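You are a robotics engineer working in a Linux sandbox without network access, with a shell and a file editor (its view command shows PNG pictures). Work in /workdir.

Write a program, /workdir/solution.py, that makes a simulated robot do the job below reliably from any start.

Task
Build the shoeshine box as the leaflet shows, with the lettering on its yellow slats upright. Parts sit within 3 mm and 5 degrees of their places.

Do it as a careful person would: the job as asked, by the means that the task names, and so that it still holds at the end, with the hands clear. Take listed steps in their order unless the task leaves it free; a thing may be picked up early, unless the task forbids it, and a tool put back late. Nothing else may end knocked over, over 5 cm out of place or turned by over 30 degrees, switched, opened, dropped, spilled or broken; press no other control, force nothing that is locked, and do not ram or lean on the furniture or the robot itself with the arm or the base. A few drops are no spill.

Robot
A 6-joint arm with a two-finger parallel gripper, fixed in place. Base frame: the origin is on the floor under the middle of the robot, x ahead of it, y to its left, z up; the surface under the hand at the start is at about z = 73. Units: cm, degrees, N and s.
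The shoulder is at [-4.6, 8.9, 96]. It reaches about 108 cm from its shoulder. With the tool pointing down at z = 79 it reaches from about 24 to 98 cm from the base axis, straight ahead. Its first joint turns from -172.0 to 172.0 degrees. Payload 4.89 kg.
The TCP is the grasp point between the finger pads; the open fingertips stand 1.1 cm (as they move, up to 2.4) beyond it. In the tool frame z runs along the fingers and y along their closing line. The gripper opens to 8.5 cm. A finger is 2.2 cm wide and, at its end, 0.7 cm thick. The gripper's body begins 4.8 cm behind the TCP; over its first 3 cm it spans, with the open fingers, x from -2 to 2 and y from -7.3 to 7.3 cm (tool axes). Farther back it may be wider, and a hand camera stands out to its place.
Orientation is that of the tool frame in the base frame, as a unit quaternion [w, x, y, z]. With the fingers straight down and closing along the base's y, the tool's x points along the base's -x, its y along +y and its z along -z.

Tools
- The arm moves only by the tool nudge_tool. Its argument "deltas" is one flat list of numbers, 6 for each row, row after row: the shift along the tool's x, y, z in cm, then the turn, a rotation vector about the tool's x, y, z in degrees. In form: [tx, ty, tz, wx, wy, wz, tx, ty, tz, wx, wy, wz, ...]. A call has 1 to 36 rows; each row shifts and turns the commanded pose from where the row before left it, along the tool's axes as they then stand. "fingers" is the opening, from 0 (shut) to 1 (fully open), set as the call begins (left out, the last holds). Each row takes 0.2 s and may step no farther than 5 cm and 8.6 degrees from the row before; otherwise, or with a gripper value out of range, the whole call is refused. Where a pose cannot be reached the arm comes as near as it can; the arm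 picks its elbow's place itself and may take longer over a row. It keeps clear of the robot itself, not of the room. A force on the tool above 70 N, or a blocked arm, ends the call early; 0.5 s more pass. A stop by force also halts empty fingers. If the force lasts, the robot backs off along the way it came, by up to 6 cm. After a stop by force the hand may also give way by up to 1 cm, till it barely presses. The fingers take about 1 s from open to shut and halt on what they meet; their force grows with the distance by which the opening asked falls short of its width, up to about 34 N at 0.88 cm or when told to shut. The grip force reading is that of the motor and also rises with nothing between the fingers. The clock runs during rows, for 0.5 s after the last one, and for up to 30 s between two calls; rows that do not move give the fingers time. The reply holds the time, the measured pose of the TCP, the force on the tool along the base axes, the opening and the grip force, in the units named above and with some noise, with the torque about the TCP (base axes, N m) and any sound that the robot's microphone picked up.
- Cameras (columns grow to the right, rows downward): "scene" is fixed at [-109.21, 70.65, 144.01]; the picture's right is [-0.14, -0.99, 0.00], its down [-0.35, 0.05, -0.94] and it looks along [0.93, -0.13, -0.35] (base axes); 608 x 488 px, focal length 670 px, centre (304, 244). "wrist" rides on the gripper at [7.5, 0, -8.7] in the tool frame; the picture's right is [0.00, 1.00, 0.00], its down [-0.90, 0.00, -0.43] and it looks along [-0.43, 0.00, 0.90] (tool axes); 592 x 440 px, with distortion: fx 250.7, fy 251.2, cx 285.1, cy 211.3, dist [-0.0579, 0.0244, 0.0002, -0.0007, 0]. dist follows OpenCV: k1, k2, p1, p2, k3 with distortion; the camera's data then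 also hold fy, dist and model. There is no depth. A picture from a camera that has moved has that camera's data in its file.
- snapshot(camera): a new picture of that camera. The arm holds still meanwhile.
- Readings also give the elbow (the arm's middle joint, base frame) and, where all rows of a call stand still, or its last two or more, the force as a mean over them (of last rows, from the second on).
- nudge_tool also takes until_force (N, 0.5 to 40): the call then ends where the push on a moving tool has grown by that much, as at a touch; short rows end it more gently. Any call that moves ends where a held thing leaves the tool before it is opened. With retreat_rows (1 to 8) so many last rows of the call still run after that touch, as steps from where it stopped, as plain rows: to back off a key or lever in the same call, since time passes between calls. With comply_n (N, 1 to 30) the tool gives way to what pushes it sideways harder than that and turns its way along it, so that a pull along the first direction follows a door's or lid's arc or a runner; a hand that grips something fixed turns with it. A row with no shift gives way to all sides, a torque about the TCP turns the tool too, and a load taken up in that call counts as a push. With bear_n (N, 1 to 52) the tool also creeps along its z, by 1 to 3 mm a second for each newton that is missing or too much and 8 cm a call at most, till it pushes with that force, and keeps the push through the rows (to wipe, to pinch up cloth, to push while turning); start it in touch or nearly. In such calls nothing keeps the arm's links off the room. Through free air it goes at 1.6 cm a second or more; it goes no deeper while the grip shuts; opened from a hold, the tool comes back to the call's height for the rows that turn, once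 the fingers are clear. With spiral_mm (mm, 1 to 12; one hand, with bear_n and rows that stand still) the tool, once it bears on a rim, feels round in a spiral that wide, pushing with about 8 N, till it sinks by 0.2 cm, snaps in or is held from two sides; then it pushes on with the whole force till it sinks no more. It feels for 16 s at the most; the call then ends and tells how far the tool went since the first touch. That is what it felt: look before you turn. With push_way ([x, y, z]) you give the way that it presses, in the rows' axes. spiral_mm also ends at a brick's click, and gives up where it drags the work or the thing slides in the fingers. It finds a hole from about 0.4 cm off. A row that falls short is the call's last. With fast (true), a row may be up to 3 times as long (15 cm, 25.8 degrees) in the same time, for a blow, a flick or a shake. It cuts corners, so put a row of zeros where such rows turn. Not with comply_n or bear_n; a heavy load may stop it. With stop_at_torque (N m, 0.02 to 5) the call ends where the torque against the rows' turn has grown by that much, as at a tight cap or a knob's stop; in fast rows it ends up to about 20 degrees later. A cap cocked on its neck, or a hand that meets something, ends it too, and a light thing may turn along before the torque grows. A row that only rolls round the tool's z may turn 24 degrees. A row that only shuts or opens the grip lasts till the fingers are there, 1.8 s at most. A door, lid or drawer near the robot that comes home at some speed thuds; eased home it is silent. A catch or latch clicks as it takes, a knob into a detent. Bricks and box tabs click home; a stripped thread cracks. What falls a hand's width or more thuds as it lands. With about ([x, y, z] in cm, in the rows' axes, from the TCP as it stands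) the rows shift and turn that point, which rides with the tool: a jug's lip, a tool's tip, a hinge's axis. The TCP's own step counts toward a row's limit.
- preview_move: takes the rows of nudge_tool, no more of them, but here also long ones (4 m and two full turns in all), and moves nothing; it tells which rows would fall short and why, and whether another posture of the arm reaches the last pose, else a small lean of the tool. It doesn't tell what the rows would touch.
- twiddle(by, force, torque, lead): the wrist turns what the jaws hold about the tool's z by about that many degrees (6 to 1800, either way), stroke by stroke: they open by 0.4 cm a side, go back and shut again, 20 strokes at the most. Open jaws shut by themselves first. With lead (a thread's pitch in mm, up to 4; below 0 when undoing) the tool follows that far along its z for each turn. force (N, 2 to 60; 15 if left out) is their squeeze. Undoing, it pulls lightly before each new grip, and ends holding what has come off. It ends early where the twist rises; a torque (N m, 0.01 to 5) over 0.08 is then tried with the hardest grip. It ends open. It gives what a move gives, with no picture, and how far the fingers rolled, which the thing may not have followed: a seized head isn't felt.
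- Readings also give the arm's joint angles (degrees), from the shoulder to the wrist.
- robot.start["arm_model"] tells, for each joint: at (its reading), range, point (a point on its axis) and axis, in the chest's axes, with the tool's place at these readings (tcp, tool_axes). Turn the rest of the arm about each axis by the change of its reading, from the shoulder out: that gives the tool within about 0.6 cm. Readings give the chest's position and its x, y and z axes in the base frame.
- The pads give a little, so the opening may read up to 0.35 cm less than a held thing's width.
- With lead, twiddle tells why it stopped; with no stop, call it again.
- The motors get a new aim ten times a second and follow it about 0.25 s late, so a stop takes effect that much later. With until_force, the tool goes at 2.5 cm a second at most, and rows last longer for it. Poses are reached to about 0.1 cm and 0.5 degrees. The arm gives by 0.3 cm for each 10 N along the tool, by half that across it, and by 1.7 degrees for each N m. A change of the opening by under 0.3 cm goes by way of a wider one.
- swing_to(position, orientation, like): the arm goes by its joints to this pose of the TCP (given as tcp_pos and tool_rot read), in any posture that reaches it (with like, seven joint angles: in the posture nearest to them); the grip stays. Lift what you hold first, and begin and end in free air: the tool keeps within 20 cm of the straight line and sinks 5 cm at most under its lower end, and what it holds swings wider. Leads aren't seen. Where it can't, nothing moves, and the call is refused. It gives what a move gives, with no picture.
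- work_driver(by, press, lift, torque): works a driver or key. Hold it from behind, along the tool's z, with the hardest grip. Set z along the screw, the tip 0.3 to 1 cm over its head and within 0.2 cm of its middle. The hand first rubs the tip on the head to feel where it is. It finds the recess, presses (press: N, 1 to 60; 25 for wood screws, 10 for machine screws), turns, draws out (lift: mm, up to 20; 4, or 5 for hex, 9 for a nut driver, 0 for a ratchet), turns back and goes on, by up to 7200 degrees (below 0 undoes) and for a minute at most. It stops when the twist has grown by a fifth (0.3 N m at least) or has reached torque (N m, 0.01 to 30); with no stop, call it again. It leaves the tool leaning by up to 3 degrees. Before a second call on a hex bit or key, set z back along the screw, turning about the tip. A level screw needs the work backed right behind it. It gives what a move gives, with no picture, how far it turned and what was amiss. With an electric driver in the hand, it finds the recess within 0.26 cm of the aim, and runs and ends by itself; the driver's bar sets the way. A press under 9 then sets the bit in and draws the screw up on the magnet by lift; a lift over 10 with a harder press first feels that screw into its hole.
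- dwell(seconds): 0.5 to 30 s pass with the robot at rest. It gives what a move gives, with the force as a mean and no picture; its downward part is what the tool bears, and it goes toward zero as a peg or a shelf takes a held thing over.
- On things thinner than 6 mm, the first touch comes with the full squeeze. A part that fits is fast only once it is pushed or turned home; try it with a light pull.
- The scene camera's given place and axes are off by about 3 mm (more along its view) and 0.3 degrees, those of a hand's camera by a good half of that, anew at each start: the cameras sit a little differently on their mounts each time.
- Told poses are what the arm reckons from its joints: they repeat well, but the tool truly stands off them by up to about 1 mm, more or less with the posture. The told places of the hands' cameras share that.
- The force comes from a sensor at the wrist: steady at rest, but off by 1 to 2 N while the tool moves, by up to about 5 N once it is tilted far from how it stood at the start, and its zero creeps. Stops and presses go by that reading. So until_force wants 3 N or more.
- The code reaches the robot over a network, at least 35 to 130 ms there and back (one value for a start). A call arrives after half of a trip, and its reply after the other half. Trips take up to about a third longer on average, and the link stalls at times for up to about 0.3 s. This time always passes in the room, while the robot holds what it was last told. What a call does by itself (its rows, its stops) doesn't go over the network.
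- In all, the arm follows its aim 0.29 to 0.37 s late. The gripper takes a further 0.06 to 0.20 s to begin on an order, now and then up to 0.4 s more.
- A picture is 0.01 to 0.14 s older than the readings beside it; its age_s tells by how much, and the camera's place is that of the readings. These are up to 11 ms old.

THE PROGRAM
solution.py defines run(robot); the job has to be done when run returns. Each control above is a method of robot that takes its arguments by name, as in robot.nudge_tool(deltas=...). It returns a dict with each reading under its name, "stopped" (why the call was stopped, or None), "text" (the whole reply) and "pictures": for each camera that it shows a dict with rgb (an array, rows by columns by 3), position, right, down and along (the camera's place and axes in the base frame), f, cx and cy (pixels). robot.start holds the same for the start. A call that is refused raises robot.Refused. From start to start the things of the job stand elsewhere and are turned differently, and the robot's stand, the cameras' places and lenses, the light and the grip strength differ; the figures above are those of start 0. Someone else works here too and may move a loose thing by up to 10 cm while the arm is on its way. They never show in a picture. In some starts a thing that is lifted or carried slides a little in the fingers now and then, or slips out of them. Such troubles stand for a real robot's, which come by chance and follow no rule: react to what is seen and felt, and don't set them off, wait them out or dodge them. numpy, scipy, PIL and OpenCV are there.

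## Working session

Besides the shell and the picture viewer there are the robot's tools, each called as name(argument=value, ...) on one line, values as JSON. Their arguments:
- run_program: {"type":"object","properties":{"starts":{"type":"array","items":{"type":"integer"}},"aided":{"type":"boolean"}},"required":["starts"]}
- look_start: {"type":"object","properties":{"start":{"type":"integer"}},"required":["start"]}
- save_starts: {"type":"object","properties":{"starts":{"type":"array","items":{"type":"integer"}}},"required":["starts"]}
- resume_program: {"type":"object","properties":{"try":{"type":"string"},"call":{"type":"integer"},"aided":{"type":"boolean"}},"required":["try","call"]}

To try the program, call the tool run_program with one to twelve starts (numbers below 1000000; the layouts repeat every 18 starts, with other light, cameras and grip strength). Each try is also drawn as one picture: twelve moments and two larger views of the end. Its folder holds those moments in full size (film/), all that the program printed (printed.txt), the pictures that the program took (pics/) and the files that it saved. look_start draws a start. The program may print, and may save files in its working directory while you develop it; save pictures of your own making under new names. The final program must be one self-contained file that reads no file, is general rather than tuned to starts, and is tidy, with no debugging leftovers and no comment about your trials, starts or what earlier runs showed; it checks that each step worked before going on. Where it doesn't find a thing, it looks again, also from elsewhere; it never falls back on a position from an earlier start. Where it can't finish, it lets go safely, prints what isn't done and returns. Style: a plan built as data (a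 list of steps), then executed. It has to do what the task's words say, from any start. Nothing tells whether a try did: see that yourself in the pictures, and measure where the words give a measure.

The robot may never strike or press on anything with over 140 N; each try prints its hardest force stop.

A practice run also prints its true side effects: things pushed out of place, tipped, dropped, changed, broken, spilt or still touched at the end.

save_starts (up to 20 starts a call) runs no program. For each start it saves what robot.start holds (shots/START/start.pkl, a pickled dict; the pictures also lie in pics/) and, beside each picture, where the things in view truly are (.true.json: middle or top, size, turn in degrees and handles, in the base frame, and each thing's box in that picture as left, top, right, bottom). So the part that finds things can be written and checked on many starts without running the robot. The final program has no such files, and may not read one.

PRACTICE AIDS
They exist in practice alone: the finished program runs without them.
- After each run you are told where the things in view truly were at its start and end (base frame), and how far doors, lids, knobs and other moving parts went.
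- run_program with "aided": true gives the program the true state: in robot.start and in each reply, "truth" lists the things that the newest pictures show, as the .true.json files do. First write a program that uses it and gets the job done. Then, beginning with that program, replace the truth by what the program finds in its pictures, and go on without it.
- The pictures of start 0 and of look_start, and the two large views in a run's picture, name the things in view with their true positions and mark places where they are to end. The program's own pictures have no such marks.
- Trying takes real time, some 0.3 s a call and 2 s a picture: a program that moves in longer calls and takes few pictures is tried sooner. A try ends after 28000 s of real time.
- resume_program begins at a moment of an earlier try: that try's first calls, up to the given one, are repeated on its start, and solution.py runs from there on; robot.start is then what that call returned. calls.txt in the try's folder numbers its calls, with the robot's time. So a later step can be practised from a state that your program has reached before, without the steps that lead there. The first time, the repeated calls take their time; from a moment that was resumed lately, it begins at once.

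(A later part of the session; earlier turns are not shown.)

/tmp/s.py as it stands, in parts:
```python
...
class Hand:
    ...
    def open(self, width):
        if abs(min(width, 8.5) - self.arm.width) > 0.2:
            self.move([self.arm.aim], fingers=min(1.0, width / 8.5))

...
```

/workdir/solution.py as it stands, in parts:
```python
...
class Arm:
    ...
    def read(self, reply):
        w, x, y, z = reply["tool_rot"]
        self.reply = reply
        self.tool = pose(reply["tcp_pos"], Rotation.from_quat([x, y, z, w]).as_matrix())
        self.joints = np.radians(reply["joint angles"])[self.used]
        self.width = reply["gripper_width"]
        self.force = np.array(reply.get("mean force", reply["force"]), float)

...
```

```bash
cd /workdir && cat src/h_hand.py src/g_plan.py
```

```text
# ---------------------------------------------------------------- the hand

class Hand:
    """Moves the gripper through the room, and keeps track of what it holds and how."""

    def __init__(self, arm, room):
        self.arm, self.room = arm, room
        self.held = self.grip = None

    def move(self, path, **options):
        """Runs along a path; tells whether its end was reached."""
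        arm, held = self.arm, self.held
        arrived = arm.follow(path, **options)
        if held:
            if "left the tool" in arm.stop:
                arm.rest()
            held.T = arm.tool @ self.grip.hold
            if arm.width < 0.25:
                self.held, held.lost = None, True
                raise Trouble(f"the {held.shape.name} slipped out of the fingers")
            if abs(arm.width - self.grip.width) > 0.8:
                self.grip.width, self.grip.bite = arm.width, 0.0
                raise Trouble(f"the {held.shape.name} turned in the fingers")
        return arrived

    def go(self, T, step=3.0):
        return self.move(self.arm.line(self.arm.aim, T, step) + [T])

    def creep(self, T, step=0.5, force=6.0):
        """Moves in a line till the hand gets there or touches something."""
        return self.move(self.arm.line(self.arm.aim, T, step), until_force=force)

    def open_to(self, width):
        if abs(min(width, 8.5) - self.arm.width) > 0.2:
            self.move([self.arm.aim], fingers=min(1.0, width / 8.5))

    def travel(self, T, opening=8.5):
        """Goes to a pose by a clear way, and feels its way down to it."""
        arm = self.arm
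        load = (self.held, self.grip.hold) if self.held else ()
        across, down = self.room.route(arm.aim, T, (arm.width, arm.width if load else opening), *load)
        if not self.move(across):
            raise Trouble("the arm was stopped on its way")
        if not load:
            self.open_to(opening)
        if not self.move(down + [T], until_force=9.0):
            raise Trouble("the hand met something on its way")
        arm.trim()

    def align(self, T, point):
        """Brings a point that rides with the tool to where it is at the pose T, as seen from above."""
        arm = self.arm
        arrived = self.move(arm.line(arm.aim, T, 0.5) + [T], until_force=6.0)
        for _ in range(3):
            miss = apply(T, point) - apply(arm.tool, point)
            if arrived and np.linalg.norm(miss[:2]) > 0.05:
                self.move([pose(0.8 * miss) @ arm.aim] * 2)
        return arrived

    def press(self, goal):
        """Lowers the tool to a pose and pushes there."""
        arm = self.arm
        self.move([arm.aim] * 3)
        idle, push, free_below = arm.force[2], 0.0, np.inf
        for _ in range(14):
            above = arm.aim[2, 3] - goal[2, 3]
            if 0.4 < above < free_below and push < 3:
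                self.creep(raised(arm.aim, -above - 0.2), 0.2, 9.0)
                self.move([arm.aim] * 3)
                free_below = arm.aim[2, 3] - goal[2, 3] - 0.7
            else:
                deeper = raised(arm.aim, -0.25)
                self.move(arm.line(arm.aim, deeper, 0.1) + [deeper] * 3)
            push = arm.force[2] - idle
            if push > 10 or arm.tool[2, 3] < goal[2, 3] - 1.0:
                break

    def centre(self, goal, line):
        """Eases the held part off its seat and shifts it along a line, to where the tool pose goal has it."""
        arm, middle = self.arm, apply(self.grip.hold, self.held.shape.middle)
        self.move([arm.aim] * 2)
        for _ in range(3):
            miss = line @ apply(goal - arm.tool, middle)
            if abs(miss) < 0.04:
                break
            shifted = pose(miss * line) @ arm.aim
            self.move([raised(arm.aim, 0.4)] * 2 + [raised(shifted, 0.4)] * 3 + [raised(shifted, 0.2)] + [shifted] * 3)

    def close_on(self, thing, grip):
        """Shuts the fingers on a thing that lies between them; only lightly if it is to swing."""
        arm = self.arm
        arm.follow([arm.aim], fingers=(grip.width - 0.17) / 8.5 if grip.swings else 0.0)
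        arm.rest()
        if not -0.85 < arm.width - grip.width < 0.5 or arm.width < 0.25:
            self.open_to(grip.opening)
            thing.lost = True
            raise Trouble(f"the fingers missed the {thing.shape.name}")
        miss = inv(arm.tool) @ thing.T @ grip.hand
        self.held = thing
        self.grip = replace(grip, hold=shift(x=miss[0, 3], z=miss[2, 3]) @ grip.hold, width=arm.width,
                            bite=grip.bite - miss[2, 3])

    def release(self, spread=0.9):
        """Opens the fingers and draws them back."""
        self.held = None
        self.open_to(self.arm.width + spread)
        self.back_off()

    def back_off(self):
        arm = self.arm
        for T in (arm.aim @ shift(z=-6), arm.aim @ shift(z=-4), raised(arm.aim, 3)):
            if arm.solve(T) is not None:
                self.go(T, 1.5)
                break


# ---------------------------------------------------------------- the plan

@dataclass(eq=False)
class Step:
    """One part of the box: where it sits on the floor board, the parts that guide it there,
    the poses by which it comes to that seat, and the line, if any, along which it has to be centred in it."""
    name: str
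    shape: Shape
    seat: np.ndarray
    guides: tuple
    way: list
    play: np.ndarray = None


def dropped(depth):
    return [shift(z=depth + 0.4)]


def threaded(depth):
    """A slat dips one end past a panel's edge and leans on that panel, so that the other end has room."""
    dip = turn(Y, 4)
    return [shift(-0.4, 0, depth + 1.4) @ dip, shift(-0.4, 0, depth) @ dip, shift(0.25, 0, depth) @ dip,
            shift(0.25, 0, depth - 0.75), shift(0, 0, depth - 0.9)]


DECK = shift(z=0.8)
PLAN = [
    Step("first end panel", PANEL, DECK @ shift(x=-SLOT_X), (FLOOR,), dropped(1.3)),
    Step("second end panel", PANEL, DECK @ shift(x=SLOT_X) @ turn(Z, 180), (FLOOR,), dropped(1.3)),
    Step("first yellow slat", SLAT, DECK @ shift(0, -GROOVE_Y, 1.75), (FLOOR, PANEL), threaded(9.5)),
    Step("second yellow slat", SLAT, DECK @ shift(0, GROOVE_Y, 1.75), (FLOOR, PANEL), threaded(9.5)),
    Step("first notched slat", NOTCHED, DECK @ shift(0, -GROOVE_Y, 5.25), (FLOOR, PANEL), threaded(6.0)),
    Step("second notched slat", NOTCHED, DECK @ shift(0, GROOVE_Y, 5.25), (FLOOR, PANEL), threaded(6.0)),
    Step("first divider", DIVIDER, DECK @ shift(x=-NOTCH_X), (NOTCHED,), dropped(7.0), Y),
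    Step("second divider", DIVIDER, DECK @ shift(x=NOTCH_X), (NOTCHED,), dropped(7.0), Y),
    Step("third divider", DIVIDER, DECK, (NOTCHED,), dropped(7.0), Y),
    Step("top board", TOP, DECK @ shift(z=14.2), (PANEL,), dropped(1.3)),
    Step("heel tread", HEEL, DECK @ shift(-6.7, 0, 14.9), (TOP,), dropped(1.1)),
    Step("sole tread", SOLE, DECK @ shift(6.67, 0, 14.9), (TOP,), dropped(1.1)),
]

# A flat slat is leaned on an edge of the floor board and pushed upright against it. An edge's y points outward.
LEDGES = [turn(Z, side) @ shift(along, out, 0.8) for along in either(0, 3, 6)
          for side, out in ((0, 8.2), (180, 8.2), (90, 13.5), (270, 13.5))]
LEANING = shift(z=0.08) @ turn(X, 65) @ shift(0, 0.4, -1.15)
LEANED = [turn(X, degrees) @ shift(0, 0.4, 1.57 - 1.6 / np.cos(np.radians(degrees))) for degrees in (54, 61, 44)]
STOOD_UP = [turn(X, degrees) @ shift(0, 0.45, 0.15) for degrees in (0, 14, 28)]
PUSH_OPENING = 7.0
PUSH = [hand_pose((0, out, height - 1.6 + fingertip(PUSH_OPENING)), -90)
        for out, height in ((5.0, 6.0), (5.0, 0.45), (1.85, 0.14))]

# A flat divider is laid with its ears on the notched slats; it swings down about these lines and hangs upright.
RAILS = [DECK @ turn(Z, side) @ shift(x, 0, 7.0) for x in (2.6, 2.0, 1.4) for side in (0, 180)]
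BY_THE_EARS = shift(-0.3, 0, -5.85)

HOVER = 2.6
OFFSETS = [(0, 0), (0, 0), (0.17, 0), (-0.17, 0), (0, 0.17), (0, -0.17)]  # where a seat is felt for
PLAIN, FAIR, ANY = 7.0, 11.0, 100.0  # how awkward a grip may be
SLANT, TIPPING_SLANT = 52.0, 76.0  # how far the fingers may point from straight down, also to tip a part over


@dataclass
class Job:
    """An action of the workshop on a thing, the grip by which that is taken first, and what the action is given."""
    action: str
    thing: Thing
    grip: Grip
    given: tuple


def in_seat(room, step, part):
    """Whether a part is where a step wants it, with no corner standing proud."""
    seat, shape = room.floor.T @ step.seat, part.shape
    T = min((part.T @ flip for flip in shape.flips), key=lambda T: gap(T, seat)[1])
    return (shape is step.shape and np.linalg.norm((part.middle - apply(seat, shape.middle))[:2]) < 0.33
            and gap(T, seat)[1] < 5.0 and np.abs(apply(T - seat, shape.corners)[:, 2]).max() < 0.55)


def rate_grips(room, thing):
    """How awkward each grip is for a thing where it lies; endless where the table forbids it."""
    grips, (tips, ways, costs) = all_grips(thing.shape), grip_table(thing.shape)
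    tips, slants = apply(thing.T, tips), np.degrees(np.arccos(np.clip(-ways @ thing.T[2, :3], -1, 1)))
    costs = costs + slants / 20
    costs += 4 * np.sqrt((look_up(room.racks, tips) & (tips[..., 2] < TABLE + 1.35)).mean(1))
    for grip in room.failed:
        if grip in grips:
            costs[grips.index(grip)] += 1.5
    for bump in room.bumps:
        costs += 4 * ((np.linalg.norm(tips[..., :2] - bump[:2], axis=2) < 1.5) & (tips[..., 2] < bump[2] + 0.2)).any(1)
    return np.where((slants < SLANT) & (tips[..., 2].min(1) > TABLE + 0.1), costs, np.inf)


def can_lift(room, thing):
    """Whether nothing lies on a thing: on its way up it gets no deeper into another than it seems to be now."""
    return all(separation(Thing(thing.shape, raised(thing.T, height)), other, 0.0) >= min(-0.3, now - 0.15)
               for other in room.things if other is not thing
               for now in [separation(thing, other, 0.0)] for height in (0.7, 1.4, 2.2, 3, 5))


def swinging(thing, grip):
    """Tool poses that raise a lying part's top over its foot, till the part hangs straight under the hand."""
    foot, lean = pose(apply(thing.T, [0, 0, thing.shape.corners[:, 2].min()])), lean_and_yaw(thing.T)[0]
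    hands = Arm.line(grip.hand, inv(grip.hold), 1.5)
    return [raised(foot, 1.2 * share) @ pose(rotation=matrix(-share * lean)) @ inv(foot) @ thing.T @ hand
            for share, hand in zip(np.linspace(0, 1, len(hands) + 1)[1:], hands)]


def can_take(room, thing, grip):
    tool = thing.T @ grip.hand
    if grip.swings and not room.passable(swinging(thing, grip)[::3], grip.width, 0.1, without=[thing]):
        return False
    return (all(room.hand_fits(tool @ shift(z=-back), grip.opening, 0.15) for back in (0, 1.5, 3, 5, 8))
            and all(room.hand_fits(raised(tool, up), grip.width, 0.1, [thing]) for up in (0, 3, 6))
            and all(room.posture(T) is not None for T in (tool, tool @ shift(z=-5), raised(tool, 3.5))))


def can_leave(room, thing, tool, width, margin=0.2, most_slant=SLANT):
    """Whether the hand can bring a thing down to a tool pose, open there and draw back."""
    return (slant(tool) < most_slant
            and all(room.hand_fits(T, width + 0.8, margin, [thing])
                    for T in (tool, tool @ shift(z=-3), tool @ shift(z=-6), raised(tool, 3)))
            and all(room.posture(T, [thing]) is not None for T in (tool, tool @ shift(z=-6), raised(tool, 4))))


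def can_seat(room, step, thing, hold, width, short=0.1):
    """Whether the hand can bring a thing to its seat, or to so far short of it."""
    seat = room.floor.T @ step.seat
    return (can_leave(room, thing, raised(seat, short) @ inv(hold), width)
            and room.passable([raised(seat @ step.way[0], up) @ inv(hold) for up in (0, HOVER)], width, 0.05,
                              thing, hold, room.box))


def usable_grips(room, thing, limit, costs=None):
    """The grips by which the hand can take a thing, the plainest first."""
    if can_lift(room, thing):
        costs = rate_grips(room, thing) if costs is None else costs
        for i in np.argsort(costs, kind="stable")[:np.count_nonzero(costs < limit)]:
            if can_take(room, thing, all_grips(thing.shape)[i]):
                yield all_grips(thing.shape)[i]


def can_retake(room, thing, T, limit):
    """Whether the hand could take a thing if it lay at another pose."""
    later = room.imagined()
    later.twin(room, thing).T = T
    return any(usable_grips(later, later.twin(room, thing), limit))


def in_the_way(room, step):
    """The loose things that lie in a step's seat or over it."""
    passage = [Thing(step.shape, raised(room.floor.T @ step.seat, up))
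               for up in np.arange(0, step.way[0][2, 3] + HOVER, 0.7)]
    return [thing for thing in room.loose if any(separation(place, thing, -0.1) < -0.1 for place in passage)]


def insertion(room, step, limit):
    """A job that takes a part straight to its seat. Those nearest to the box go first, before it hems them in."""
    blocking = in_the_way(room, step)
    for thing in sorted(room.loose, key=lambda part: room.floor.distance(part.corners).min()):
        if thing.shape is step.shape and all(other is thing for other in blocking):
            upright = np.array([grip.hold[2, 2] < -0.6 for grip in all_grips(thing.shape)])
            for grip in usable_grips(room, thing, limit, np.where(upright, rate_grips(room, thing), np.inf)):
                if any(can_seat(room, step, thing, grip.hold @ flip, grip.width) for flip in step.shape.flips):
                    return Job("insert", thing, grip, (step,))


def grips_across(room, thing, limit):
    """The plainest grips that take a flat thing by two of its edges."""
    costs = np.where([grip.width > WIDE for grip in all_grips(thing.shape)], rate_grips(room, thing), np.inf)
    return list(itertools.islice(usable_grips(room, thing, limit, costs), 40))


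def standing_up(room, slat, limit):
    """A job that leans a flat slat on an edge of the floor board."""
    grips = grips_across(room, slat, limit)
    needed = np.vstack([block(np.linspace(-10.4, 10.4, 22), (1.2, 2.2, 3.2), [0]),
                        block(either(3.8), (4.0, 5.0, 6.1), [0])])
    free = room.clearance([slat, *room.box])
    ledges = [room.floor.T @ ledge for ledge in LEDGES]
    for ledge in sorted(ledges, key=lambda T: (look_up(free, apply(T, needed)) < 0.7).sum()) if grips else []:
        if (look_up(room.racks, apply(ledge, needed)).mean() < 0.04
                and room.load_fits(slat.shape, ledge @ LEANING, 0.3, [slat, *room.box])
                and room.passable([ledge @ T for T in PUSH], PUSH_OPENING, 0.3, without=[slat])
                and all(can_retake(room, slat, ledge @ T, limit) for T in STOOD_UP[:2])):
            for grip, flip in itertools.product(grips, slat.shape.flips):
                goal = ledge @ LEANING @ flip
                if can_leave(room, slat, goal @ inv(grip.hold), grip.width - 0.1, 0.1):
                    return Job("stand_up", slat, grip, (inv(room.floor.T) @ goal, inv(room.floor.T) @ ledge))


def hanging_up(room, divider, limit):
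    """A job that lays a flat divider on the notched slats."""
    ready = sum(step.shape is NOTCHED for step in room.built) == 2
    for grip in grips_across(room, divider, limit)[:8] if ready else []:
        for rail, slope, lift, flip in itertools.product(RAILS, (25, 35, 12), (0.3, 0.7, 1.1), DIVIDER.flips):
            goal = raised(rail, lift) @ turn(Y, 90 - slope) @ BY_THE_EARS @ flip
            place = room.floor.T @ goal
            if (can_leave(room, divider, place @ inv(grip.hold), grip.width)
                    and all(room.load_fits(DIVIDER, raised(place, up), 0.2, [divider]) for up in range(3))):
                return Job("hang_up", divider, grip, (goal, rail @ BY_THE_EARS))


def topple(shape, up):
    """The way up, in its own frame, in which a shape comes to rest."""
    centre = np.average([solid.mean(0) for solid in shape.solids], 0, [hull.volume for hull in shape.hulls])
    nudges = 0.02 * unit(block(either(0, 1), either(0, 1), either(0, 1)))
    while True:
        trials = unit(up + nudges)
        heights = ((centre - shape.corners) @ trials.T).max(0)
        if heights.min() > heights[0] - 1e-4:
            return up
        up = trials[heights.argmin()]


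@functools.cache
def ways_up(shape):
    """The ways up in which a shape may be set down, and for each the one that it is sure to end in."""
    pairs = []
    for axis, degrees in itertools.product((X, Y), range(0, 360, 10)):
        end, *others = (topple(shape, turn(axis, degrees + error)[:3, 2]) for error in either(0, 13))
        pairs += [(end, end)] + [(turn(axis, degrees)[:3, 2], end)] * all(other @ end > 0.6 for other in others)
    return np.swapaxes(pairs, 0, 1)


def on_table(shape, up):
    """The pose of a shape that touches the table with a way up, with its middle over the origin."""
    T = pose(rotation=Rotation.align_vectors([Z], [up])[0].as_matrix())
    return pose([*-apply(T, shape.middle)[:2], TABLE - apply(T, shape.corners)[:, 2].min()]) @ T


def free_spots(room, thing, attitude):
    """Places and turns on the table that leave room around a shape's footprint, the best first."""
    free = room.clearance([thing])
    centres = block(np.arange(LOW[0], HIGH[0], 1.5), np.arange(LOW[1], HIGH[1], 1.5), [0])
    radii = np.linalg.norm(centres[:, :2] - room.arm.base, axis=1)
    centres = centres[(look_up(free, centres) > 1.5) & (37 < radii) & (radii < 85)]
    distances = np.linalg.norm(centres - thing.middle * (1, 1, 0), axis=1)
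    outline, spots = apply(attitude, thing.shape.probes[::3]), []
    for yaw in range(0, 360, 15):
        least = look_up(free, centres[:, None] + apply(turn(Z, yaw), outline)).min(1)
        twist = gap(turn(Z, yaw) @ attitude, thing.T)[1]
        scores = np.minimum(least, 4.5) - 0.02 * distances - twist / 200
        spots += [(scores[i], pose(centres[i]) @ turn(Z, yaw)) for i in np.argsort(-scores)[:60:4] if least[i] > 1.0]
    return [T for _, T in sorted(spots, key=lambda spot: -spot[0])]


def rate_set_downs(thing, grips):
    """For each grip and each way up: how poor a way that is to set the thing down, and how far it would drop."""
    starts, ends = ways_up(thing.shape)
    tools = np.array([inv(grip.hold) for grip in grips])
    slants = np.degrees(np.arccos(np.clip(-tools[:, :3, 2] @ starts.T, -1, 1)))
    tips = np.array([apply(tool, tip_corners(grip.width, grip.opening)) for tool, grip in zip(tools, grips)])
    drops = np.maximum(0, (thing.shape.corners @ starts.T).min(0) + 0.1 - (tips @ starts.T).min(1))
    tilts = np.degrees(np.arccos(np.clip(np.abs(ends[:, 2]) if thing.shape is TOP else ends[:, 2], -1, 1)))
    costs = tilts / 4 + 3 * np.linalg.norm(starts - ends, axis=1) + slants / 30 + 5 * drops
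    return np.where(slants < TIPPING_SLANT, costs, np.inf), drops, tilts


def parking(room, thing, grip, choosy=False):
    """A pose on the free table at which a grip can leave a thing, as near to upright as may be.
    Where the thing will be easy to take again is best, and if one is choosy nothing else will do."""
    shape, (starts, ends) = thing.shape, ways_up(thing.shape)
    (costs,), (drops,), tilts = rate_set_downs(thing, [grip])
    best = costs.argmin()
    start = raised(on_table(shape, starts[best]), drops[best])
    end = pose(rotation=Rotation.align_vectors([Z], [start[:3, :3] @ ends[best]])[0].as_matrix()) @ start
    end = shape.upmost(raised(end, TABLE - apply(end, shape.corners)[:, 2].min()))
    finished = room.imagined()
    finished.parts += [Thing(step.shape, room.floor.T @ step.seat) for step in PLAN if step not in room.built]
    later, free, possible = finished.twin(room, thing), room.clearance([thing]), []
    useful = tilts[best] < 100 or np.isfinite(rate_set_downs(thing, all_grips(shape))[0][:, tilts < 60]).any(1)
    easy = 3.0 + 2 * (tilts[best] > 10) + 4 * (tilts[best] > 100)
    for spot in free_spots(room, thing, start)[:200]:
        if len(possible) < 40 and can_leave(room, thing, spot @ start @ inv(grip.hold), grip.width, 0.6, TIPPING_SLANT):
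            possible.append(spot @ start)
            later.T = spot @ end
            roomy = look_up(free, apply(later.T, grip_table(shape)[0])).min(1) > 1.2
            costs = np.where(roomy & useful, rate_grips(finished, later), np.inf)
            if any(usable_grips(finished, later, min(easy, np.sort(costs)[25]), costs)):
                return possible[-1]
    return possible[0] if possible and not choosy else None


def setting_down(room, thing, limit):
    """A job that puts a thing on the free table. After a few such moves, only one that rights it is of use."""
    costs, (ends, drops, tilts) = rate_grips(room, thing), rate_set_downs(thing, all_grips(thing.shape))
    tilt_now = np.degrees(np.arccos(np.clip(thing.T[2, 2], -1, 1)))
    idle = (thing.moves > (1 if limit < ANY else 4)) & (tilts > tilt_now - 20)
    costs = np.where(costs < limit, costs + np.where(idle | (drops > 1.2), np.inf, ends).min(1), np.inf)
    for grip in itertools.islice(usable_grips(room, thing, np.inf, costs), 4):
        if (goal := parking(room, thing, grip, limit < ANY)) is not None:
            return Job("park", thing, grip, (goal,))


def improvement(room, thing, limit):
    """A job that leaves a thing easier to take."""
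    righting = tilt(thing.T) > 40 and {SLAT: standing_up, NOTCHED: standing_up, DIVIDER: hanging_up}.get(thing.shape)
    return righting and righting(room, thing, limit) or setting_down(room, thing, limit)


def dragging(room, thing):
    """A job that draws a lying thing, by the fingertips on its top, to where there is more room round it."""
    eye = thing.middle + 30 * Z
    depth = thing.shape.hit(apply(inv(thing.T), eye), -thing.T[2:3, :3])[0]
    height = thing.corners[:, 2].min() - TABLE
    stays_up = thing.shape in (PANEL, DIVIDER) or thing.shape in (SLAT, NOTCHED) and height > 0.25
    if depth == np.inf or thing.moves > 5 or height > 2.2 or stays_up and tilt(thing.T) < 15:
        return None
    free, points = room.clearance([thing]), apply(thing.T, thing.shape.probes)
    ways = [length * turn(Z, yaw)[:3, 0] for length in (3, 5, 8, 12) for yaw in range(0, 360, 20)]

    def merit(way):
        crossed = np.mean([look_up(room.racks, points + share * way).mean() for share in (0.25, 0.5, 0.75, 1)])
        space = np.quantile(look_up(free, points + way).clip(0, 4), (0, 0.15, 0.4)).mean()
        return space - 10 * crossed - np.linalg.norm(way) / 15

    ways = [way for way in ways if look_up(room.table, points + way).mean() > 0.97]
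    for way, yaw in itertools.product(sorted(ways, key=merit, reverse=True)[:24], (0, 180, 90, -90)):
        start = hand_pose(eye - (depth - fingertip(0.0)) * Z, heading(way) + yaw)
        moves = [pose(share * way + 0.3 * Z) for share in np.linspace(0, 1, 7)]
        if (all(room.load_fits(thing.shape, move @ thing.T, -0.1, [thing]) for move in moves[1:])
                and room.passable([raised(start, 5)] + [move @ start for move in moves], 0.0, 0.3, without=[thing])):
            return Job("drag", thing, None, (thing, start, way))


def remedy(room, future, step, limit):
    """A job that can be done now for a step that could not be done plainly as the room will be by then."""
    def without(where, part):
        emptier = where.imagined()
        emptier.twin(room, part).lost = True
        return emptier

    left = [room.twin(future, part) for part in future.loose]
    wanted = [room.twin(future, part) for part in in_the_way(future, step)] or [
        part for part in left if part.shape is step.shape]
    neighbours = [part for part in left if any(separation(part, other, 5.0) < 5.0
                                               for other in wanted + [room.floor] if other is not part)]
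    for part in neighbours:
        if insertion(without(future, part), step, PLAIN) and (job := improvement(room, part, limit)):
            return job
    for part in wanted:
        if job := improvement(room, part, limit):
            return job
    for part, neighbour in itertools.product(wanted, room.loose):
        if part is not neighbour and separation(part, neighbour, 5.0) < 5.0:
            emptier = without(room, neighbour)
            if improvement(emptier, emptier.twin(room, part), limit) and (job := improvement(room, neighbour, limit)):
                return job


def foresight(room, step):
    """A job for a part that this step or a later one could not get at."""
    future = room.imagined()
    for later in PLAN[PLAN.index(step):]:
        spare = [part for part in future.loose if part.shape is later.shape]
        if later not in room.built and spare:
            job = insertion(future, later, PLAIN)
            if job is None and (chore := remedy(room, future, later, FAIR)):
                return chore
            future.install(later, job.thing if job else spare[0])


def next_job(room, step):
    """What to do next for a step. A part that the fingers cannot take, or keep missing, is drawn into the open."""
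    job = (foresight(room, step) or insertion(room, step, PLAIN) or insertion(room, step, ANY)
           or remedy(room, room, step, ANY))
    if job is None or job.thing.misses > 1:
        wanted = [part for part in room.loose if part.shape is step.shape]
        stuck = [job.thing] if job else in_the_way(room, step) or wanted
        job = next(filter(None, (dragging(room, part) for part in stuck)), job)
    if job is None:
        raise Trouble("no part can be taken to its seat")
    return job
```

```bash
cd /workdir && cat dev/build.sh && sh dev/build.sh && wc -l solution.py && python3 -c "import ast;ast.parse(open('solution.py').read())" && cat dev/g6.py | head -40; cat dev/end028.txt | head -3
```

```text
cd /workdir; cat src/*.py dev/debug.py "$@" > solution.py; python3 -c "
import ast;ast.parse(open('solution.py').read())"
2467 solution.py
import sys,numpy as np
from scipy.optimize import least_squares
SEAT={'P':[(s*10.6,0) for s in (-1,1)],'Y':[(0,s*6.05) for s in (-1,1)],'N':[(0,s*6.05) for s in (-1,1)],
      'D':[(x,0) for x in (-5,0,5)],'T':[(0,0)],'S':[(s*6.65,0) for s in (-1,1)],'H':[(s*6.7,0) for s in (-1,1)]}
E={k:[] for k in SEAT}
for f in sys.argv[1:]:
  for line in open(f):
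    head,rest=line.split('|'); run,fx,fy,fa=head.split(); fx,fy,fa=map(float,(fx,fy,fa))
    items=[(i.split()[0],np.array(i.split()[1:],float)) for i in rest.split(';')]
    def errs(p):
        c,s=np.cos(np.radians(p[2])),np.sin(np.radians(p[2])); R=np.array([[c,-s],[s,c]])
        return [min(((v[:2]-p[:2])@R-q for q in SEAT[k]),key=np.linalg.norm) for k,v in items]
    r=least_squares(lambda p:np.r_[(p[:2]-[fx,fy])/0.03,(p[2]-fa)/0.3,np.concatenate([e/0.06 for e,(k,_) in zip(errs(p),items) if k in 'PYN'])],[fx,fy,fa])
    e=errs(r.x)
    for d,(k,_) in zip(e,items): E[k].append(d)
    print(run,[d.round(2).tolist() for d,(k,_) in zip(e,items) if k=='D'])
for k,v in E.items():
    v=np.array(v); print(k,len(v),'rms',np.sqrt((v**2).mean(0)).round(3),'max',np.abs(v).max(0).round(2),'norm max',np.linalg.norm(v,axis=1).max().round(2))
028_start130 33.2 35.8 39|P 24.9 29.1 81.4 39;P 41.4 42.6 81.4 -141;N 37.0 31.2 79.8 39;Y 29.4 40.6 76.3 39;N 29.4 40.6 79.8 -141;D 29.4 32.7 78.7 -141;D 37.1 39.0 78.7 -141;D 33.2 35.9 78.7 -141;T 33.2 35.9 88.8 -141;S 38.4 40.0 89.6 39;H 28.0 31.7 89.9 40
028_start131 55.9 45.3 54.4|P 49.7 36.7 81.3 54;P 62.1 53.9 81.4 -125;Y 60.8 41.9 76.3 54;N 60.9 41.8 79.8 -126;Y 51.0 48.8 76.3 54;N 51.1 48.8 79.8 55;D 53.1 41.3 78.7 -125;D 59.0 49.4 78.7 -125;D 56.1 45.4 78.7 -125;T 56.0 45.3 88.8 -126
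028_start132 46.4 33.1 -32.8|P 55.4 27.3 81.3 148;P 37.5 38.7 81.3 -33;Y 49.7 38.1 76.3 147;N 49.7 38.1 79.8 147;Y 43.3 27.9 76.3 147;N 43.2 27.9 79.8 147;D 50.7 30.4 78.7 -33;D 42.3 35.9 78.7 -33;D 46.5 33.0 78.7 -33;T 46.5 33.0 88.8 147;S 40.9 36.5 89.6 147;H 52.2 29.3 89.9 148
```

run_program(starts=[131,137,141])

```text
start 131: the program ran to its end; ended at 967 s after 525 calls; force stops 0; side effects: none; picture: runs/030_start131/film.png
truly, at the start (base frame, cm): floor board middle [55.8, 45.3, 73.8], turned 54.0 degrees; end panel middle [60.5, 23.9, 81.4], turned -45.0 degrees; end panel middle [65.8, 18.6, 81.4], turned -45.0 degrees; yellow slat middle [34.2, 49.8, 74.7], turned 31.0 degrees; notched slat middle [26.8, 62.5, 75.2], turned 45.0 degrees; yellow slat middle [30.0, 62.4, 75.2], turned 45.0 degrees; notched slat middle [20.5, 67.2, 74.7], turned 45.0 degrees; divider middle [72.4, 37.5, 77.6], turned -45.0 degrees; divider middle [75.8, 34.1, 77.6], turned -45.0 degrees; divider middle [79.2, 30.7, 77.6], turned -45.0 degrees; top board middle [13.4, 75.2, 73.7], turned -135.0 degrees; sole tread middle [49.7, 70.6, 74.2], turned 142.0 degrees; heel tread middle [33.3, 85.4, 74.5], turned 20.0 degrees
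truly, at the end (base frame, cm): floor board middle [55.9, 45.3, 73.8], turned 54.0 degrees; end panel middle [49.8, 36.7, 81.4], turned 54.0 degrees; end panel middle [62.1, 54.0, 81.3], turned -126.0 degrees; notched slat middle [60.9, 41.8, 79.8], turned -126.0 degrees; yellow slat middle [51.1, 48.9, 76.3], turned 55.0 degrees; notched slat middle [51.1, 48.9, 79.8], turned 54.0 degrees; divider middle [53.1, 41.3, 78.7], turned -125.0 degrees; divider middle [58.9, 49.5, 78.7], turned -126.0 degrees; divider middle [56.0, 45.4, 78.7], turned -126.0 degrees; top board middle [56.0, 45.3, 88.8], turned -126.0 degrees; sole tread middle [59.9, 50.7, 89.6], turned 54.0 degrees; heel tread middle [52.2, 39.9, 89.9], turned 55.0 degrees; leaflet middle [70.6, 71.4, 86.3], turned -46.0 degrees
sole tread: the sole tread slid in the fingers
the hand has no room to set the sole tread down
The shoeshine box is built.

start 137: the program ran to its end; ended at 802 s after 453 calls; force stops 0; side effects: none; picture: runs/030_start137/film.png
truly, at the start (base frame, cm): floor board middle [45.7, 32.4, 73.8], turned -147.0 degrees; end panel middle [57.0, 13.3, 81.4], turned -45.0 degrees; end panel middle [62.3, 8.0, 81.4], turned -45.0 degrees; yellow slat middle [32.4, 42.1, 74.7], turned 41.0 degrees; notched slat middle [23.3, 51.9, 75.2], turned 45.0 degrees; yellow slat middle [29.0, 48.8, 75.2], turned 45.0 degrees; notched slat middle [20.1, 55.1, 75.2], turned 45.0 degrees; divider middle [68.9, 26.9, 77.6], turned -45.0 degrees; divider middle [72.3, 23.5, 77.6], turned -45.0 degrees; divider middle [75.7, 20.1, 77.6], turned -45.0 degrees; top board middle [16.8, 62.7, 75.1], turned 45.0 degrees; sole tread middle [42.1, 60.0, 74.5], turned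 -45.0 degrees; heel tread middle [15.6, 77.8, 74.5], turned 77.0 degrees
truly, at the end (base frame, cm): floor board middle [45.7, 32.4, 73.8], turned -147.0 degrees; end panel middle [36.8, 26.6, 81.4], turned 33.0 degrees; end panel middle [54.6, 38.1, 81.3], turned -147.0 degrees; yellow slat middle [42.4, 37.4, 76.3], turned 33.0 degrees; notched slat middle [42.5, 37.4, 79.8], turned 33.0 degrees; divider middle [41.6, 29.7, 78.7], turned -147.0 degrees; divider middle [49.9, 35.2, 78.7], turned -147.0 degrees; divider middle [45.8, 32.4, 78.7], turned -147.0 degrees; top board middle [45.8, 32.4, 88.8], turned 33.0 degrees; sole tread middle [51.4, 36.0, 89.6], turned 33.0 degrees; heel tread middle [40.2, 28.8, 89.9], turned 33.0 degrees; leaflet middle [76.0, 54.2, 86.3], turned -47.0 degrees
The shoeshine box is built.

start 141: the program ran to its end; ended at 1015 s after 547 calls; force stops 0; side effects: none; picture: runs/030_start141/film.png
truly, at the start (base frame, cm): floor board middle [40.2, 54.9, 73.8], turned -38.0 degrees; end panel middle [49.9, 34.5, 81.4], turned -45.0 degrees; end panel middle [55.2, 29.2, 81.4], turned -45.0 degrees; yellow slat middle [22.6, 66.8, 75.2], turned 45.0 degrees; notched slat middle [16.2, 73.2, 75.2], turned 45.0 degrees; yellow slat middle [19.6, 70.1, 75.2], turned 45.0 degrees; notched slat middle [10.3, 78.3, 73.6], turned 45.0 degrees; divider middle [61.8, 48.1, 77.6], turned -45.0 degrees; divider middle [65.2, 44.7, 77.6], turned -45.0 degrees; divider middle [68.6, 41.3, 77.6], turned -45.0 degrees; top board middle [15.9, 93.1, 74.7], turned -147.0 degrees; sole tread middle [35.0, 81.2, 74.5], turned -45.0 degrees; heel tread middle [38.5, 91.0, 74.5], turned 18.0 degrees
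truly, at the end (base frame, cm): floor board middle [40.3, 54.9, 73.8], turned -38.0 degrees; end panel middle [48.8, 48.5, 81.4], turned 143.0 degrees; end panel middle [31.9, 61.4, 81.4], turned -37.0 degrees; yellow slat middle [44.1, 59.7, 76.3], turned -38.0 degrees; notched slat middle [36.7, 50.1, 79.8], turned 142.0 degrees; yellow slat middle [36.6, 50.1, 76.3], turned 142.0 degrees; notched slat middle [44.1, 59.7, 79.8], turned -38.0 degrees; divider middle [44.4, 51.8, 78.7], turned -37.0 degrees; divider middle [36.6, 58.1, 78.7], turned 143.0 degrees; divider middle [40.4, 54.9, 78.7], turned 143.0 degrees; top board middle [40.4, 55.0, 88.8], turned -38.0 degrees; sole tread middle [35.2, 59.0, 89.6], turned 143.0 degrees; heel tread middle [45.8, 50.9, 89.9], turned 142.0 degrees; leaflet middle [71.8, 70.9, 86.3], turned -57.0 degrees
sole tread: the sole tread slipped out of the fingers
The shoeshine box is built.
```

```bash
cd /workdir && cat > dev/end030.txt <<'E'
030_start131 55.9 45.3 54|P 49.8 36.7 81.4 54;P 62.1 54.0 81.3 -126;N 60.9 41.8 79.8 -126;Y 51.1 48.9 76.3 55;N 51.1 48.9 79.8 54;D 53.1 41.3 78.7 -125;D 58.9 49.5 78.7 -126;D 56.0 45.4 78.7 -126;T 56.0 45.3 88.8 -126;S 59.9 50.7 89.6 54;H 52.2 39.9 89.9 55
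030_start137 45.7 32.4 -147|P 36.8 26.6 81.4 33;P 54.6 38.1 81.3 -147;Y 42.4 37.4 76.3 33;N 42.5 37.4 79.8 33;D 41.6 29.7 78.7 -147;D 49.9 35.2 78.7 -147;D 45.8 32.4 78.7 -147;T 45.8 32.4 88.8 33;S 51.4 36.0 89.6 33;H 40.2 28.8 89.9 33
030_start141 40.3 54.9 -37.6|P 48.8 48.5 81.4 143;P 31.9 61.4 81.4 -37;Y 44.1 59.7 76.3 -38;N 36.7 50.1 79.8 142;Y 36.6 50.1 76.3 142;N 44.1 59.7 79.8 -38;D 44.4 51.8 78.7 -37;D 36.6 58.1 78.7 143;D 40.4 54.9 78.7 143;T 40.4 55.0 88.8 -38;S 35.2 59.0 89.6 143;H 45.8 50.9 89.9 142
E
python3 dev/g6.py dev/end030.txt; grep -E '137|141' dev/end028.txt > /tmp/e.txt; python3 dev/g6.py /tmp/e.txt; cat /tmp/rv4_new.out; wc -l /tmp/new_*.txt; ls runs/030_start141
```

```text
030_start131 [[0.07, -0.04], [0.11, 0.04], [0.09, -0.0]]
030_start137 [[-0.1, 0.01], [-0.06, -0.1], [-0.09, 0.02]]
030_start141 [[0.11, 0.01], [0.09, 0.25], [0.05, 0.03]]
P 6 rms [0.026 0.047] max [0.05 0.07] norm max 0.08
Y 4 rms [0.053 0.036] max [0.07 0.04] norm max 0.08
N 5 rms [0.051 0.046] max [0.07 0.08] norm max 0.09
D 9 rms [0.089 0.093] max [0.11 0.25] norm max 0.27
T 3 rms [0.054 0.073] max [0.09 0.11] norm max 0.11
S 3 rms [0.076 0.08 ] max [0.1  0.11] norm max 0.14
H 3 rms [0.108 0.114] max [0.14 0.15] norm max 0.17
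028_start130 [[0.07, -0.05], [0.02, -0.02], [0.04, 0.04]]
028_start137 [[0.07, -0.05], [0.11, 0.01], [0.15, 0.24]]
028_start141 [[0.12, 0.14], [0.14, 0.15], [0.14, 0.22]]
P 6 rms [0.039 0.047] max [0.09 0.07] norm max 0.09
Y 4 rms [0.04  0.022] max [0.06 0.03] norm max 0.06
N 5 rms [0.047 0.032] max [0.06 0.04] norm max 0.08
D 9 rms [0.105 0.132] max [0.15 0.24] norm max 0.28
T 3 rms [0.035 0.073] max [0.04 0.1 ] norm max 0.1
S 3 rms [0.106 0.064] max [0.18 0.09] norm max 0.2
H 3 rms [0.059 0.077] max [0.08 0.09] norm max 0.12
 24 /tmp/new_a.txt
 24 /tmp/new_b.txt
 48 total
calls.txt
film
film.png
log.txt
moves.txt
pics
printed.txt
shots.pkl
solution.py
states.pkl
```

```bash
cd /workdir && cat dev/debug.py | head -150; cat dev/g8.py
```

```text
# ================= development hooks
import pickle, time, traceback, sys
np.set_printoptions(precision=2, suppress=True, linewidth=200)
_log, _moves = open("log.txt", "w"), open("moves.txt", "w")
_state = dict(calls=0, last={}, shots=[], t0=time.process_time(), shop=None)


def trace(*words):
    print(f"[{_state['calls']}]", *words, file=_log, flush=True)


def note(*words):
    trace("NOTE", *words)
    if sys.exc_info()[0] not in (None, Trouble):
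        trace(traceback.format_exc())
    if _state.get("talk", True):
        print(*words, flush=True)


_KEYS = {"stopped", "text", "time", "tcp_pos", "tool_rot", "force", "mean force", "ft_torque", "gripper_width", "gripper_force", "joint angles", "elbow",
         "joints allow a turn about the tool's z of", "chest position", "chest axes", "truth", "pictures", "taken"}


class Spy:
    def __init__(self, robot):
        self._r = robot
        self.start, self.Refused = robot.start, robot.Refused

    def __getattr__(self, name):
        def call(**k):
            reply = getattr(self._r, name)(**k)
            _state["calls"] += 1
            if "tcp_pos" in reply:
                w, x, y, z = reply["tool_rot"]
                _state["tool"] = pose(reply["tcp_pos"], Rotation.from_quat([x, y, z, w]).as_matrix())
                print(_state["calls"], reply["time"], len(k.get("deltas", [])) // 6, {a: round(b, 2) for a, b in k.items() if a != "deltas"}, reply["tcp_pos"], reply.get("mean force", reply["force"]),
                      reply["ft_torque"], reply["gripper_width"], (reply["stopped"] or "")[:45], file=_moves, flush=True)
            extra = {key: v for key, v in reply.items() if key not in _KEYS and name != "preview_move" and not key.startswith("stopped")}
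            if extra or reply.get("stopped"):
                trace("STOP", extra or "", (reply.get("stopped") or "")[:50], reply.get("tcp_pos"), reply.get("force"))
            for t in reply.get("truth") or []:
                if t["name"] in ("leaflet", "white tray"):
                    continue
                known = _state["last"].setdefault(t["name"], [])
                entry = (t["centre"], t["yaw"], t["tilt"])
                if not any(np.abs(np.subtract(e[0], entry[0])).max() < 0.25 and abs(e[2] - entry[2]) < 2.5 and abs(wrap(e[1] - entry[1])) < 2.5 for e in known):
                    shop = _state["shop"]
                    if shop.room.table.any():
                        mine = [th for th in shop.room.things if th.shape.name == t["name"]]
                        poses = [Thing(th.shape, _state['tool'] @ shop.hand.grip.hold) if th is shop.hand.held else th for th in mine]
                        d = min((np.subtract(t["centre"], th.middle) for th in poses), key=np.linalg.norm, default=np.ones(3) * 99)
                        if np.linalg.norm(d) > 0.25 and np.abs(d - _state.get("d", 0)).max() > 0.25:
                            trace("TRUTH", t["name"], *entry, "off", d.round(2))
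                        _state["d"] = d
                    known.append(entry)
            return reply
        return call


def _wrap(owner, name, before=None, after=None):
    inner = getattr(owner, name) if not isinstance(owner, dict) else owner[name]

    def outer(*a, **k):
        memo = before(*a, **k) if before else None
        result = None
        try:
            result = inner(*a, **k)
            return result
        finally:
            if after:
                after(memo, result, *a, **k)
    owner.__setitem__(name, outer) if isinstance(owner, dict) else setattr(owner, name, outer)


def _delta(A, B, shape):
    return (apply(B, shape.middle) - apply(A, shape.middle)).round(2), np.degrees(rotvec(B @ inv(A))).round(1)


def _q(thing, views):
    return [(round(float(q), 2), n) for q, n in (agreement(thing, [v], _state["shop"].room.things) for v in views)]


def _save(memo, view, eyes, camera="wrist"):
    _state["shots"].append(dict(call=_state["calls"], camera=camera, told=view.told, f=view.f, centre=view.centre, tool=view.tool, width=view.width,
                                jpg=cv2.imencode(".jpg", np.uint8(view.image.clip(0, 255)), [cv2.IMWRITE_JPEG_QUALITY, 96])[1], clear=np.packbits(view.clear),
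                                mount=view.device.mount.copy(), balance=view.device.balance.copy(),
                                things=[(t.shape.name, t.T.copy(), t is eyes.hand.held) for t in eyes.room.things]))
    _state.setdefault("states", {})[_state["calls"]] = _dump()


def _dump():
    shop = _state["shop"]
    room, hand = shop.room, shop.hand
    return dict(parts=[(p.shape.name, p.T, p.lost, p.moves, p.doubts) for p in room.parts], leaflet=room.leaflet.T, bumps=list(room.bumps),
                built={s.name: room.parts.index(p) for s, p in room.built.items()}, aim=shop.arm.aim, origin=shop.origins,
                held=hand.held and (room.parts.index(hand.held), dict(vars(hand.grip))))


def _job(memo, job, room, step):
    if job:
        trace(step.name, "JOB", job.action, job.thing.shape.name, job.thing.middle.round(1), "tilt", round(tilt(job.thing.T)),
              *(("cost", round(job.grip.cost, 1), "w", job.grip.width, round(job.grip.opening, 1), "slant", round(slant(job.thing.T @ job.grip.hand))) if job.grip else (job.given[2],)), f"{time.process_time() - memo:.0f}s")


_wrap(Workshop, "__init__", after=lambda m, r, shop, robot: _state.update(shop=shop))
_wrap(Eyes, "look", after=_save)
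_wrap(globals(), "next_job", lambda *a: time.process_time(), _job)
_wrap(Eyes, "confirm", lambda e, th, *a: th.T, lambda T, r, e, th, views, *a: trace("  confirm", th.shape.name, _q(th, views), *_delta(T, th.T, th.shape)))
_wrap(Eyes, "check_load", lambda e, v: e.hand.grip.hold, lambda H, r, e, views: trace("  load", _q(e.hand.held, views), *_delta(H, e.hand.grip.hold, e.hand.held.shape), "bite", round(e.hand.grip.bite, 2)))
_wrap(Eyes, "fit_box", after=lambda m, r, e, *a, **k: r and ((r[0] or 0) < 0.5 or gap(r[1], e.room.floor.T)[0] > 0.12) and trace("  box", r[0] and round(r[0], 2), *_delta(e.room.floor.T, r[1], FLOOR)))
_wrap(Eyes, "sits", after=lambda m, r, e, step, part, views: trace("  sits", step.name, r, _q(part, views), *_delta(e.room.floor.T @ step.seat, part.T, part.shape)))
_wrap(Eyes, "check_loose", lambda e, *a: [(p, p.T) for p in e.room.loose],
      lambda m, r, e, views, *a: [trace("  loose", p.shape.name, p.lost, _q(p, views), *_delta(T, p.T, p.shape)) for p, T in m if p.lost or p.T is not T])
_wrap(Eyes, "recognise", lambda e, *a: [p for p in e.room.parts if p.lost],
      lambda m, r, e, shape, att, cloud, views, least: [trace("  found", p.shape.name, p.middle.round(1), round(heading(p.T[:3, 0])), "up", p.T[2, :3].round(2), round(agreement(p, views, e.room.things)[0], 2))
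                                                        for p in m if not p.lost and e.room.table.any()])
_wrap(Eyes, "survey", after=lambda m, r, e: trace("survey", len(e.room.things), [(c.mount[:3, 3].round(2), np.degrees(rotvec(c.mount)).round(2)) for c in e.cameras.values()]))
_wrap(Hand, "press", after=lambda m, r, hand, goal: trace("  press", round(hand.arm.tool[2, 3] - goal[2, 3], 2), hand.arm.force, hand.arm.reply["ft_torque"]))
_wrap(Hand, "close_on", after=lambda m, r, hand, th, grip: trace("  closed", hand.arm.width, hand.arm.force, (inv(th.T @ grip.hand) @ hand.arm.tool)[:3, 3].round(2)))
for _name in ("set_down", "stand_up", "let_go", "inspect"):
    _wrap(Workshop, _name, lambda *a, _name=_name: trace(" ", _name))
_run = run


def run(robot):
    try:
        _run(Spy(robot))
    except Exception:
        note(traceback.format_exc()[-900:])
    trace("cpu", round(time.process_time() - _state["t0"]), "pictures", len(_state["shots"]))
    pickle.dump(_state["shots"], open("shots.pkl", "wb"))
    room = _state["shop"].room
    pickle.dump((_state["states"], room.table, room.racks, {k: (c.mount, c.balance) for k, c in _state["shop"].eyes.cameras.items()}), open("states.pkl", "wb"))
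import sys; sys.argv=['x','lib']
exec(open('/workdir/dev/rl.py').read())
import re
from scipy.optimize import least_squares
SEAT={'P':[(s*10.6,0) for s in (-1,1)],'Y':[(0,s*6.05) for s in (-1,1)],'N':[(0,s*6.05) for s in (-1,1)]}
def truth(line):
    head,rest=line.split('|'); run,fx,fy,fa=head.split(); fx,fy,fa=map(float,(fx,fy,fa))
    items=[(i.split()[0],np.array(i.split()[1:],float)) for i in rest.split(';')]
    def errs(p):
        c,s=np.cos(np.radians(p[2])),np.sin(np.radians(p[2])); R=np.array([[c,-s],[s,c]])
        return [min(((v[:2]-p[:2])@R-q for q in SEAT[k]),key=np.linalg.norm) for k,v in items if k in SEAT]
    r=least_squares(lambda p:np.r_[(p[:2]-[fx,fy])/0.03,(p[2]-fa)/0.3,np.concatenate(errs(p))/0.06],[fx,fy,fa]).x
    return run,pose([r[0],r[1],73.8])@turn(Z,r[2]),[v[:3] for k,v in items if k=='D']
rows=[]
for line in open('/workdir/dev/end023.txt'):
    run,F,Ds=truth(line); S=shots(run); states,table,racks,C=rebuild(run); calls=sorted(S)
    log=open(f'/workdir/runs/{run}/log.txt').read()
    for step in PLAN[6:9]:
        m=re.findall(r'\[(\d+)\]   sits '+step.name,log); c=int(m[0]); i=calls.index(c)
        after,held,hov=calls[i-1],calls[i-3],calls[i-5]
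        if not states[held]['held']: print('skip',run,step.name); continue
        e=eyes_at(states[held],table,racks,C,S[held]['tool']); room=e.room; part=e.hand.held
        Ft=min((F,F@turn(Z,180)),key=lambda T:gap(T,room.floor.T)[1])
        ty=min((apply(inv(Ft@step.seat),d) for d in Ds),key=lambda p:abs(p[0]))[1]
        out=[ty]; hold=e.hand.grip.hold
        out.append(apply(inv(room.floor.T@step.seat),part.middle)[1])
        for k,both_,T0 in ((held,0,part.T),(held,1,part.T),(after,0,None),(after,1,None)):
            for cam in C.values(): cam.mount=cam.belief[0]
            views=[view_of(S[k],C)]+[view_of(S[k+1],C)]*both_
            seat=e.seat(step,views[:1]); T=T0 if T0 is not None else seat
            t=Thing(DIVIDER,T); others=[o for o in room.things if o is not part]
            fit([t],views,others,(6,4,2.5,1.5),{t:(T,certainty((0.1,0.25,0.05),0.4,T[:3,:3]))},[C['scene']]*both_)
            out.append(apply(inv(seat),t.middle)[1])
        sign=np.sign(S[held]['tool'][:3,0]@(Ft[:3,1])); rows.append(np.r_[np.array(out)*sign,hold[0,3]])
        print(run,step.name[:5],np.round(rows[-1],2),'seat-floor',round(apply(inv(room.floor.T@step.seat),seat[:3,3])[1],2))
R=np.array(rows); print('mean',R.mean(0)); print('std',R.std(0)); print('resid mean',(R[:,1:6]-R[:,:1]).mean(0),'std',(R[:,1:6]-R[:,:1]).std(0))
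```

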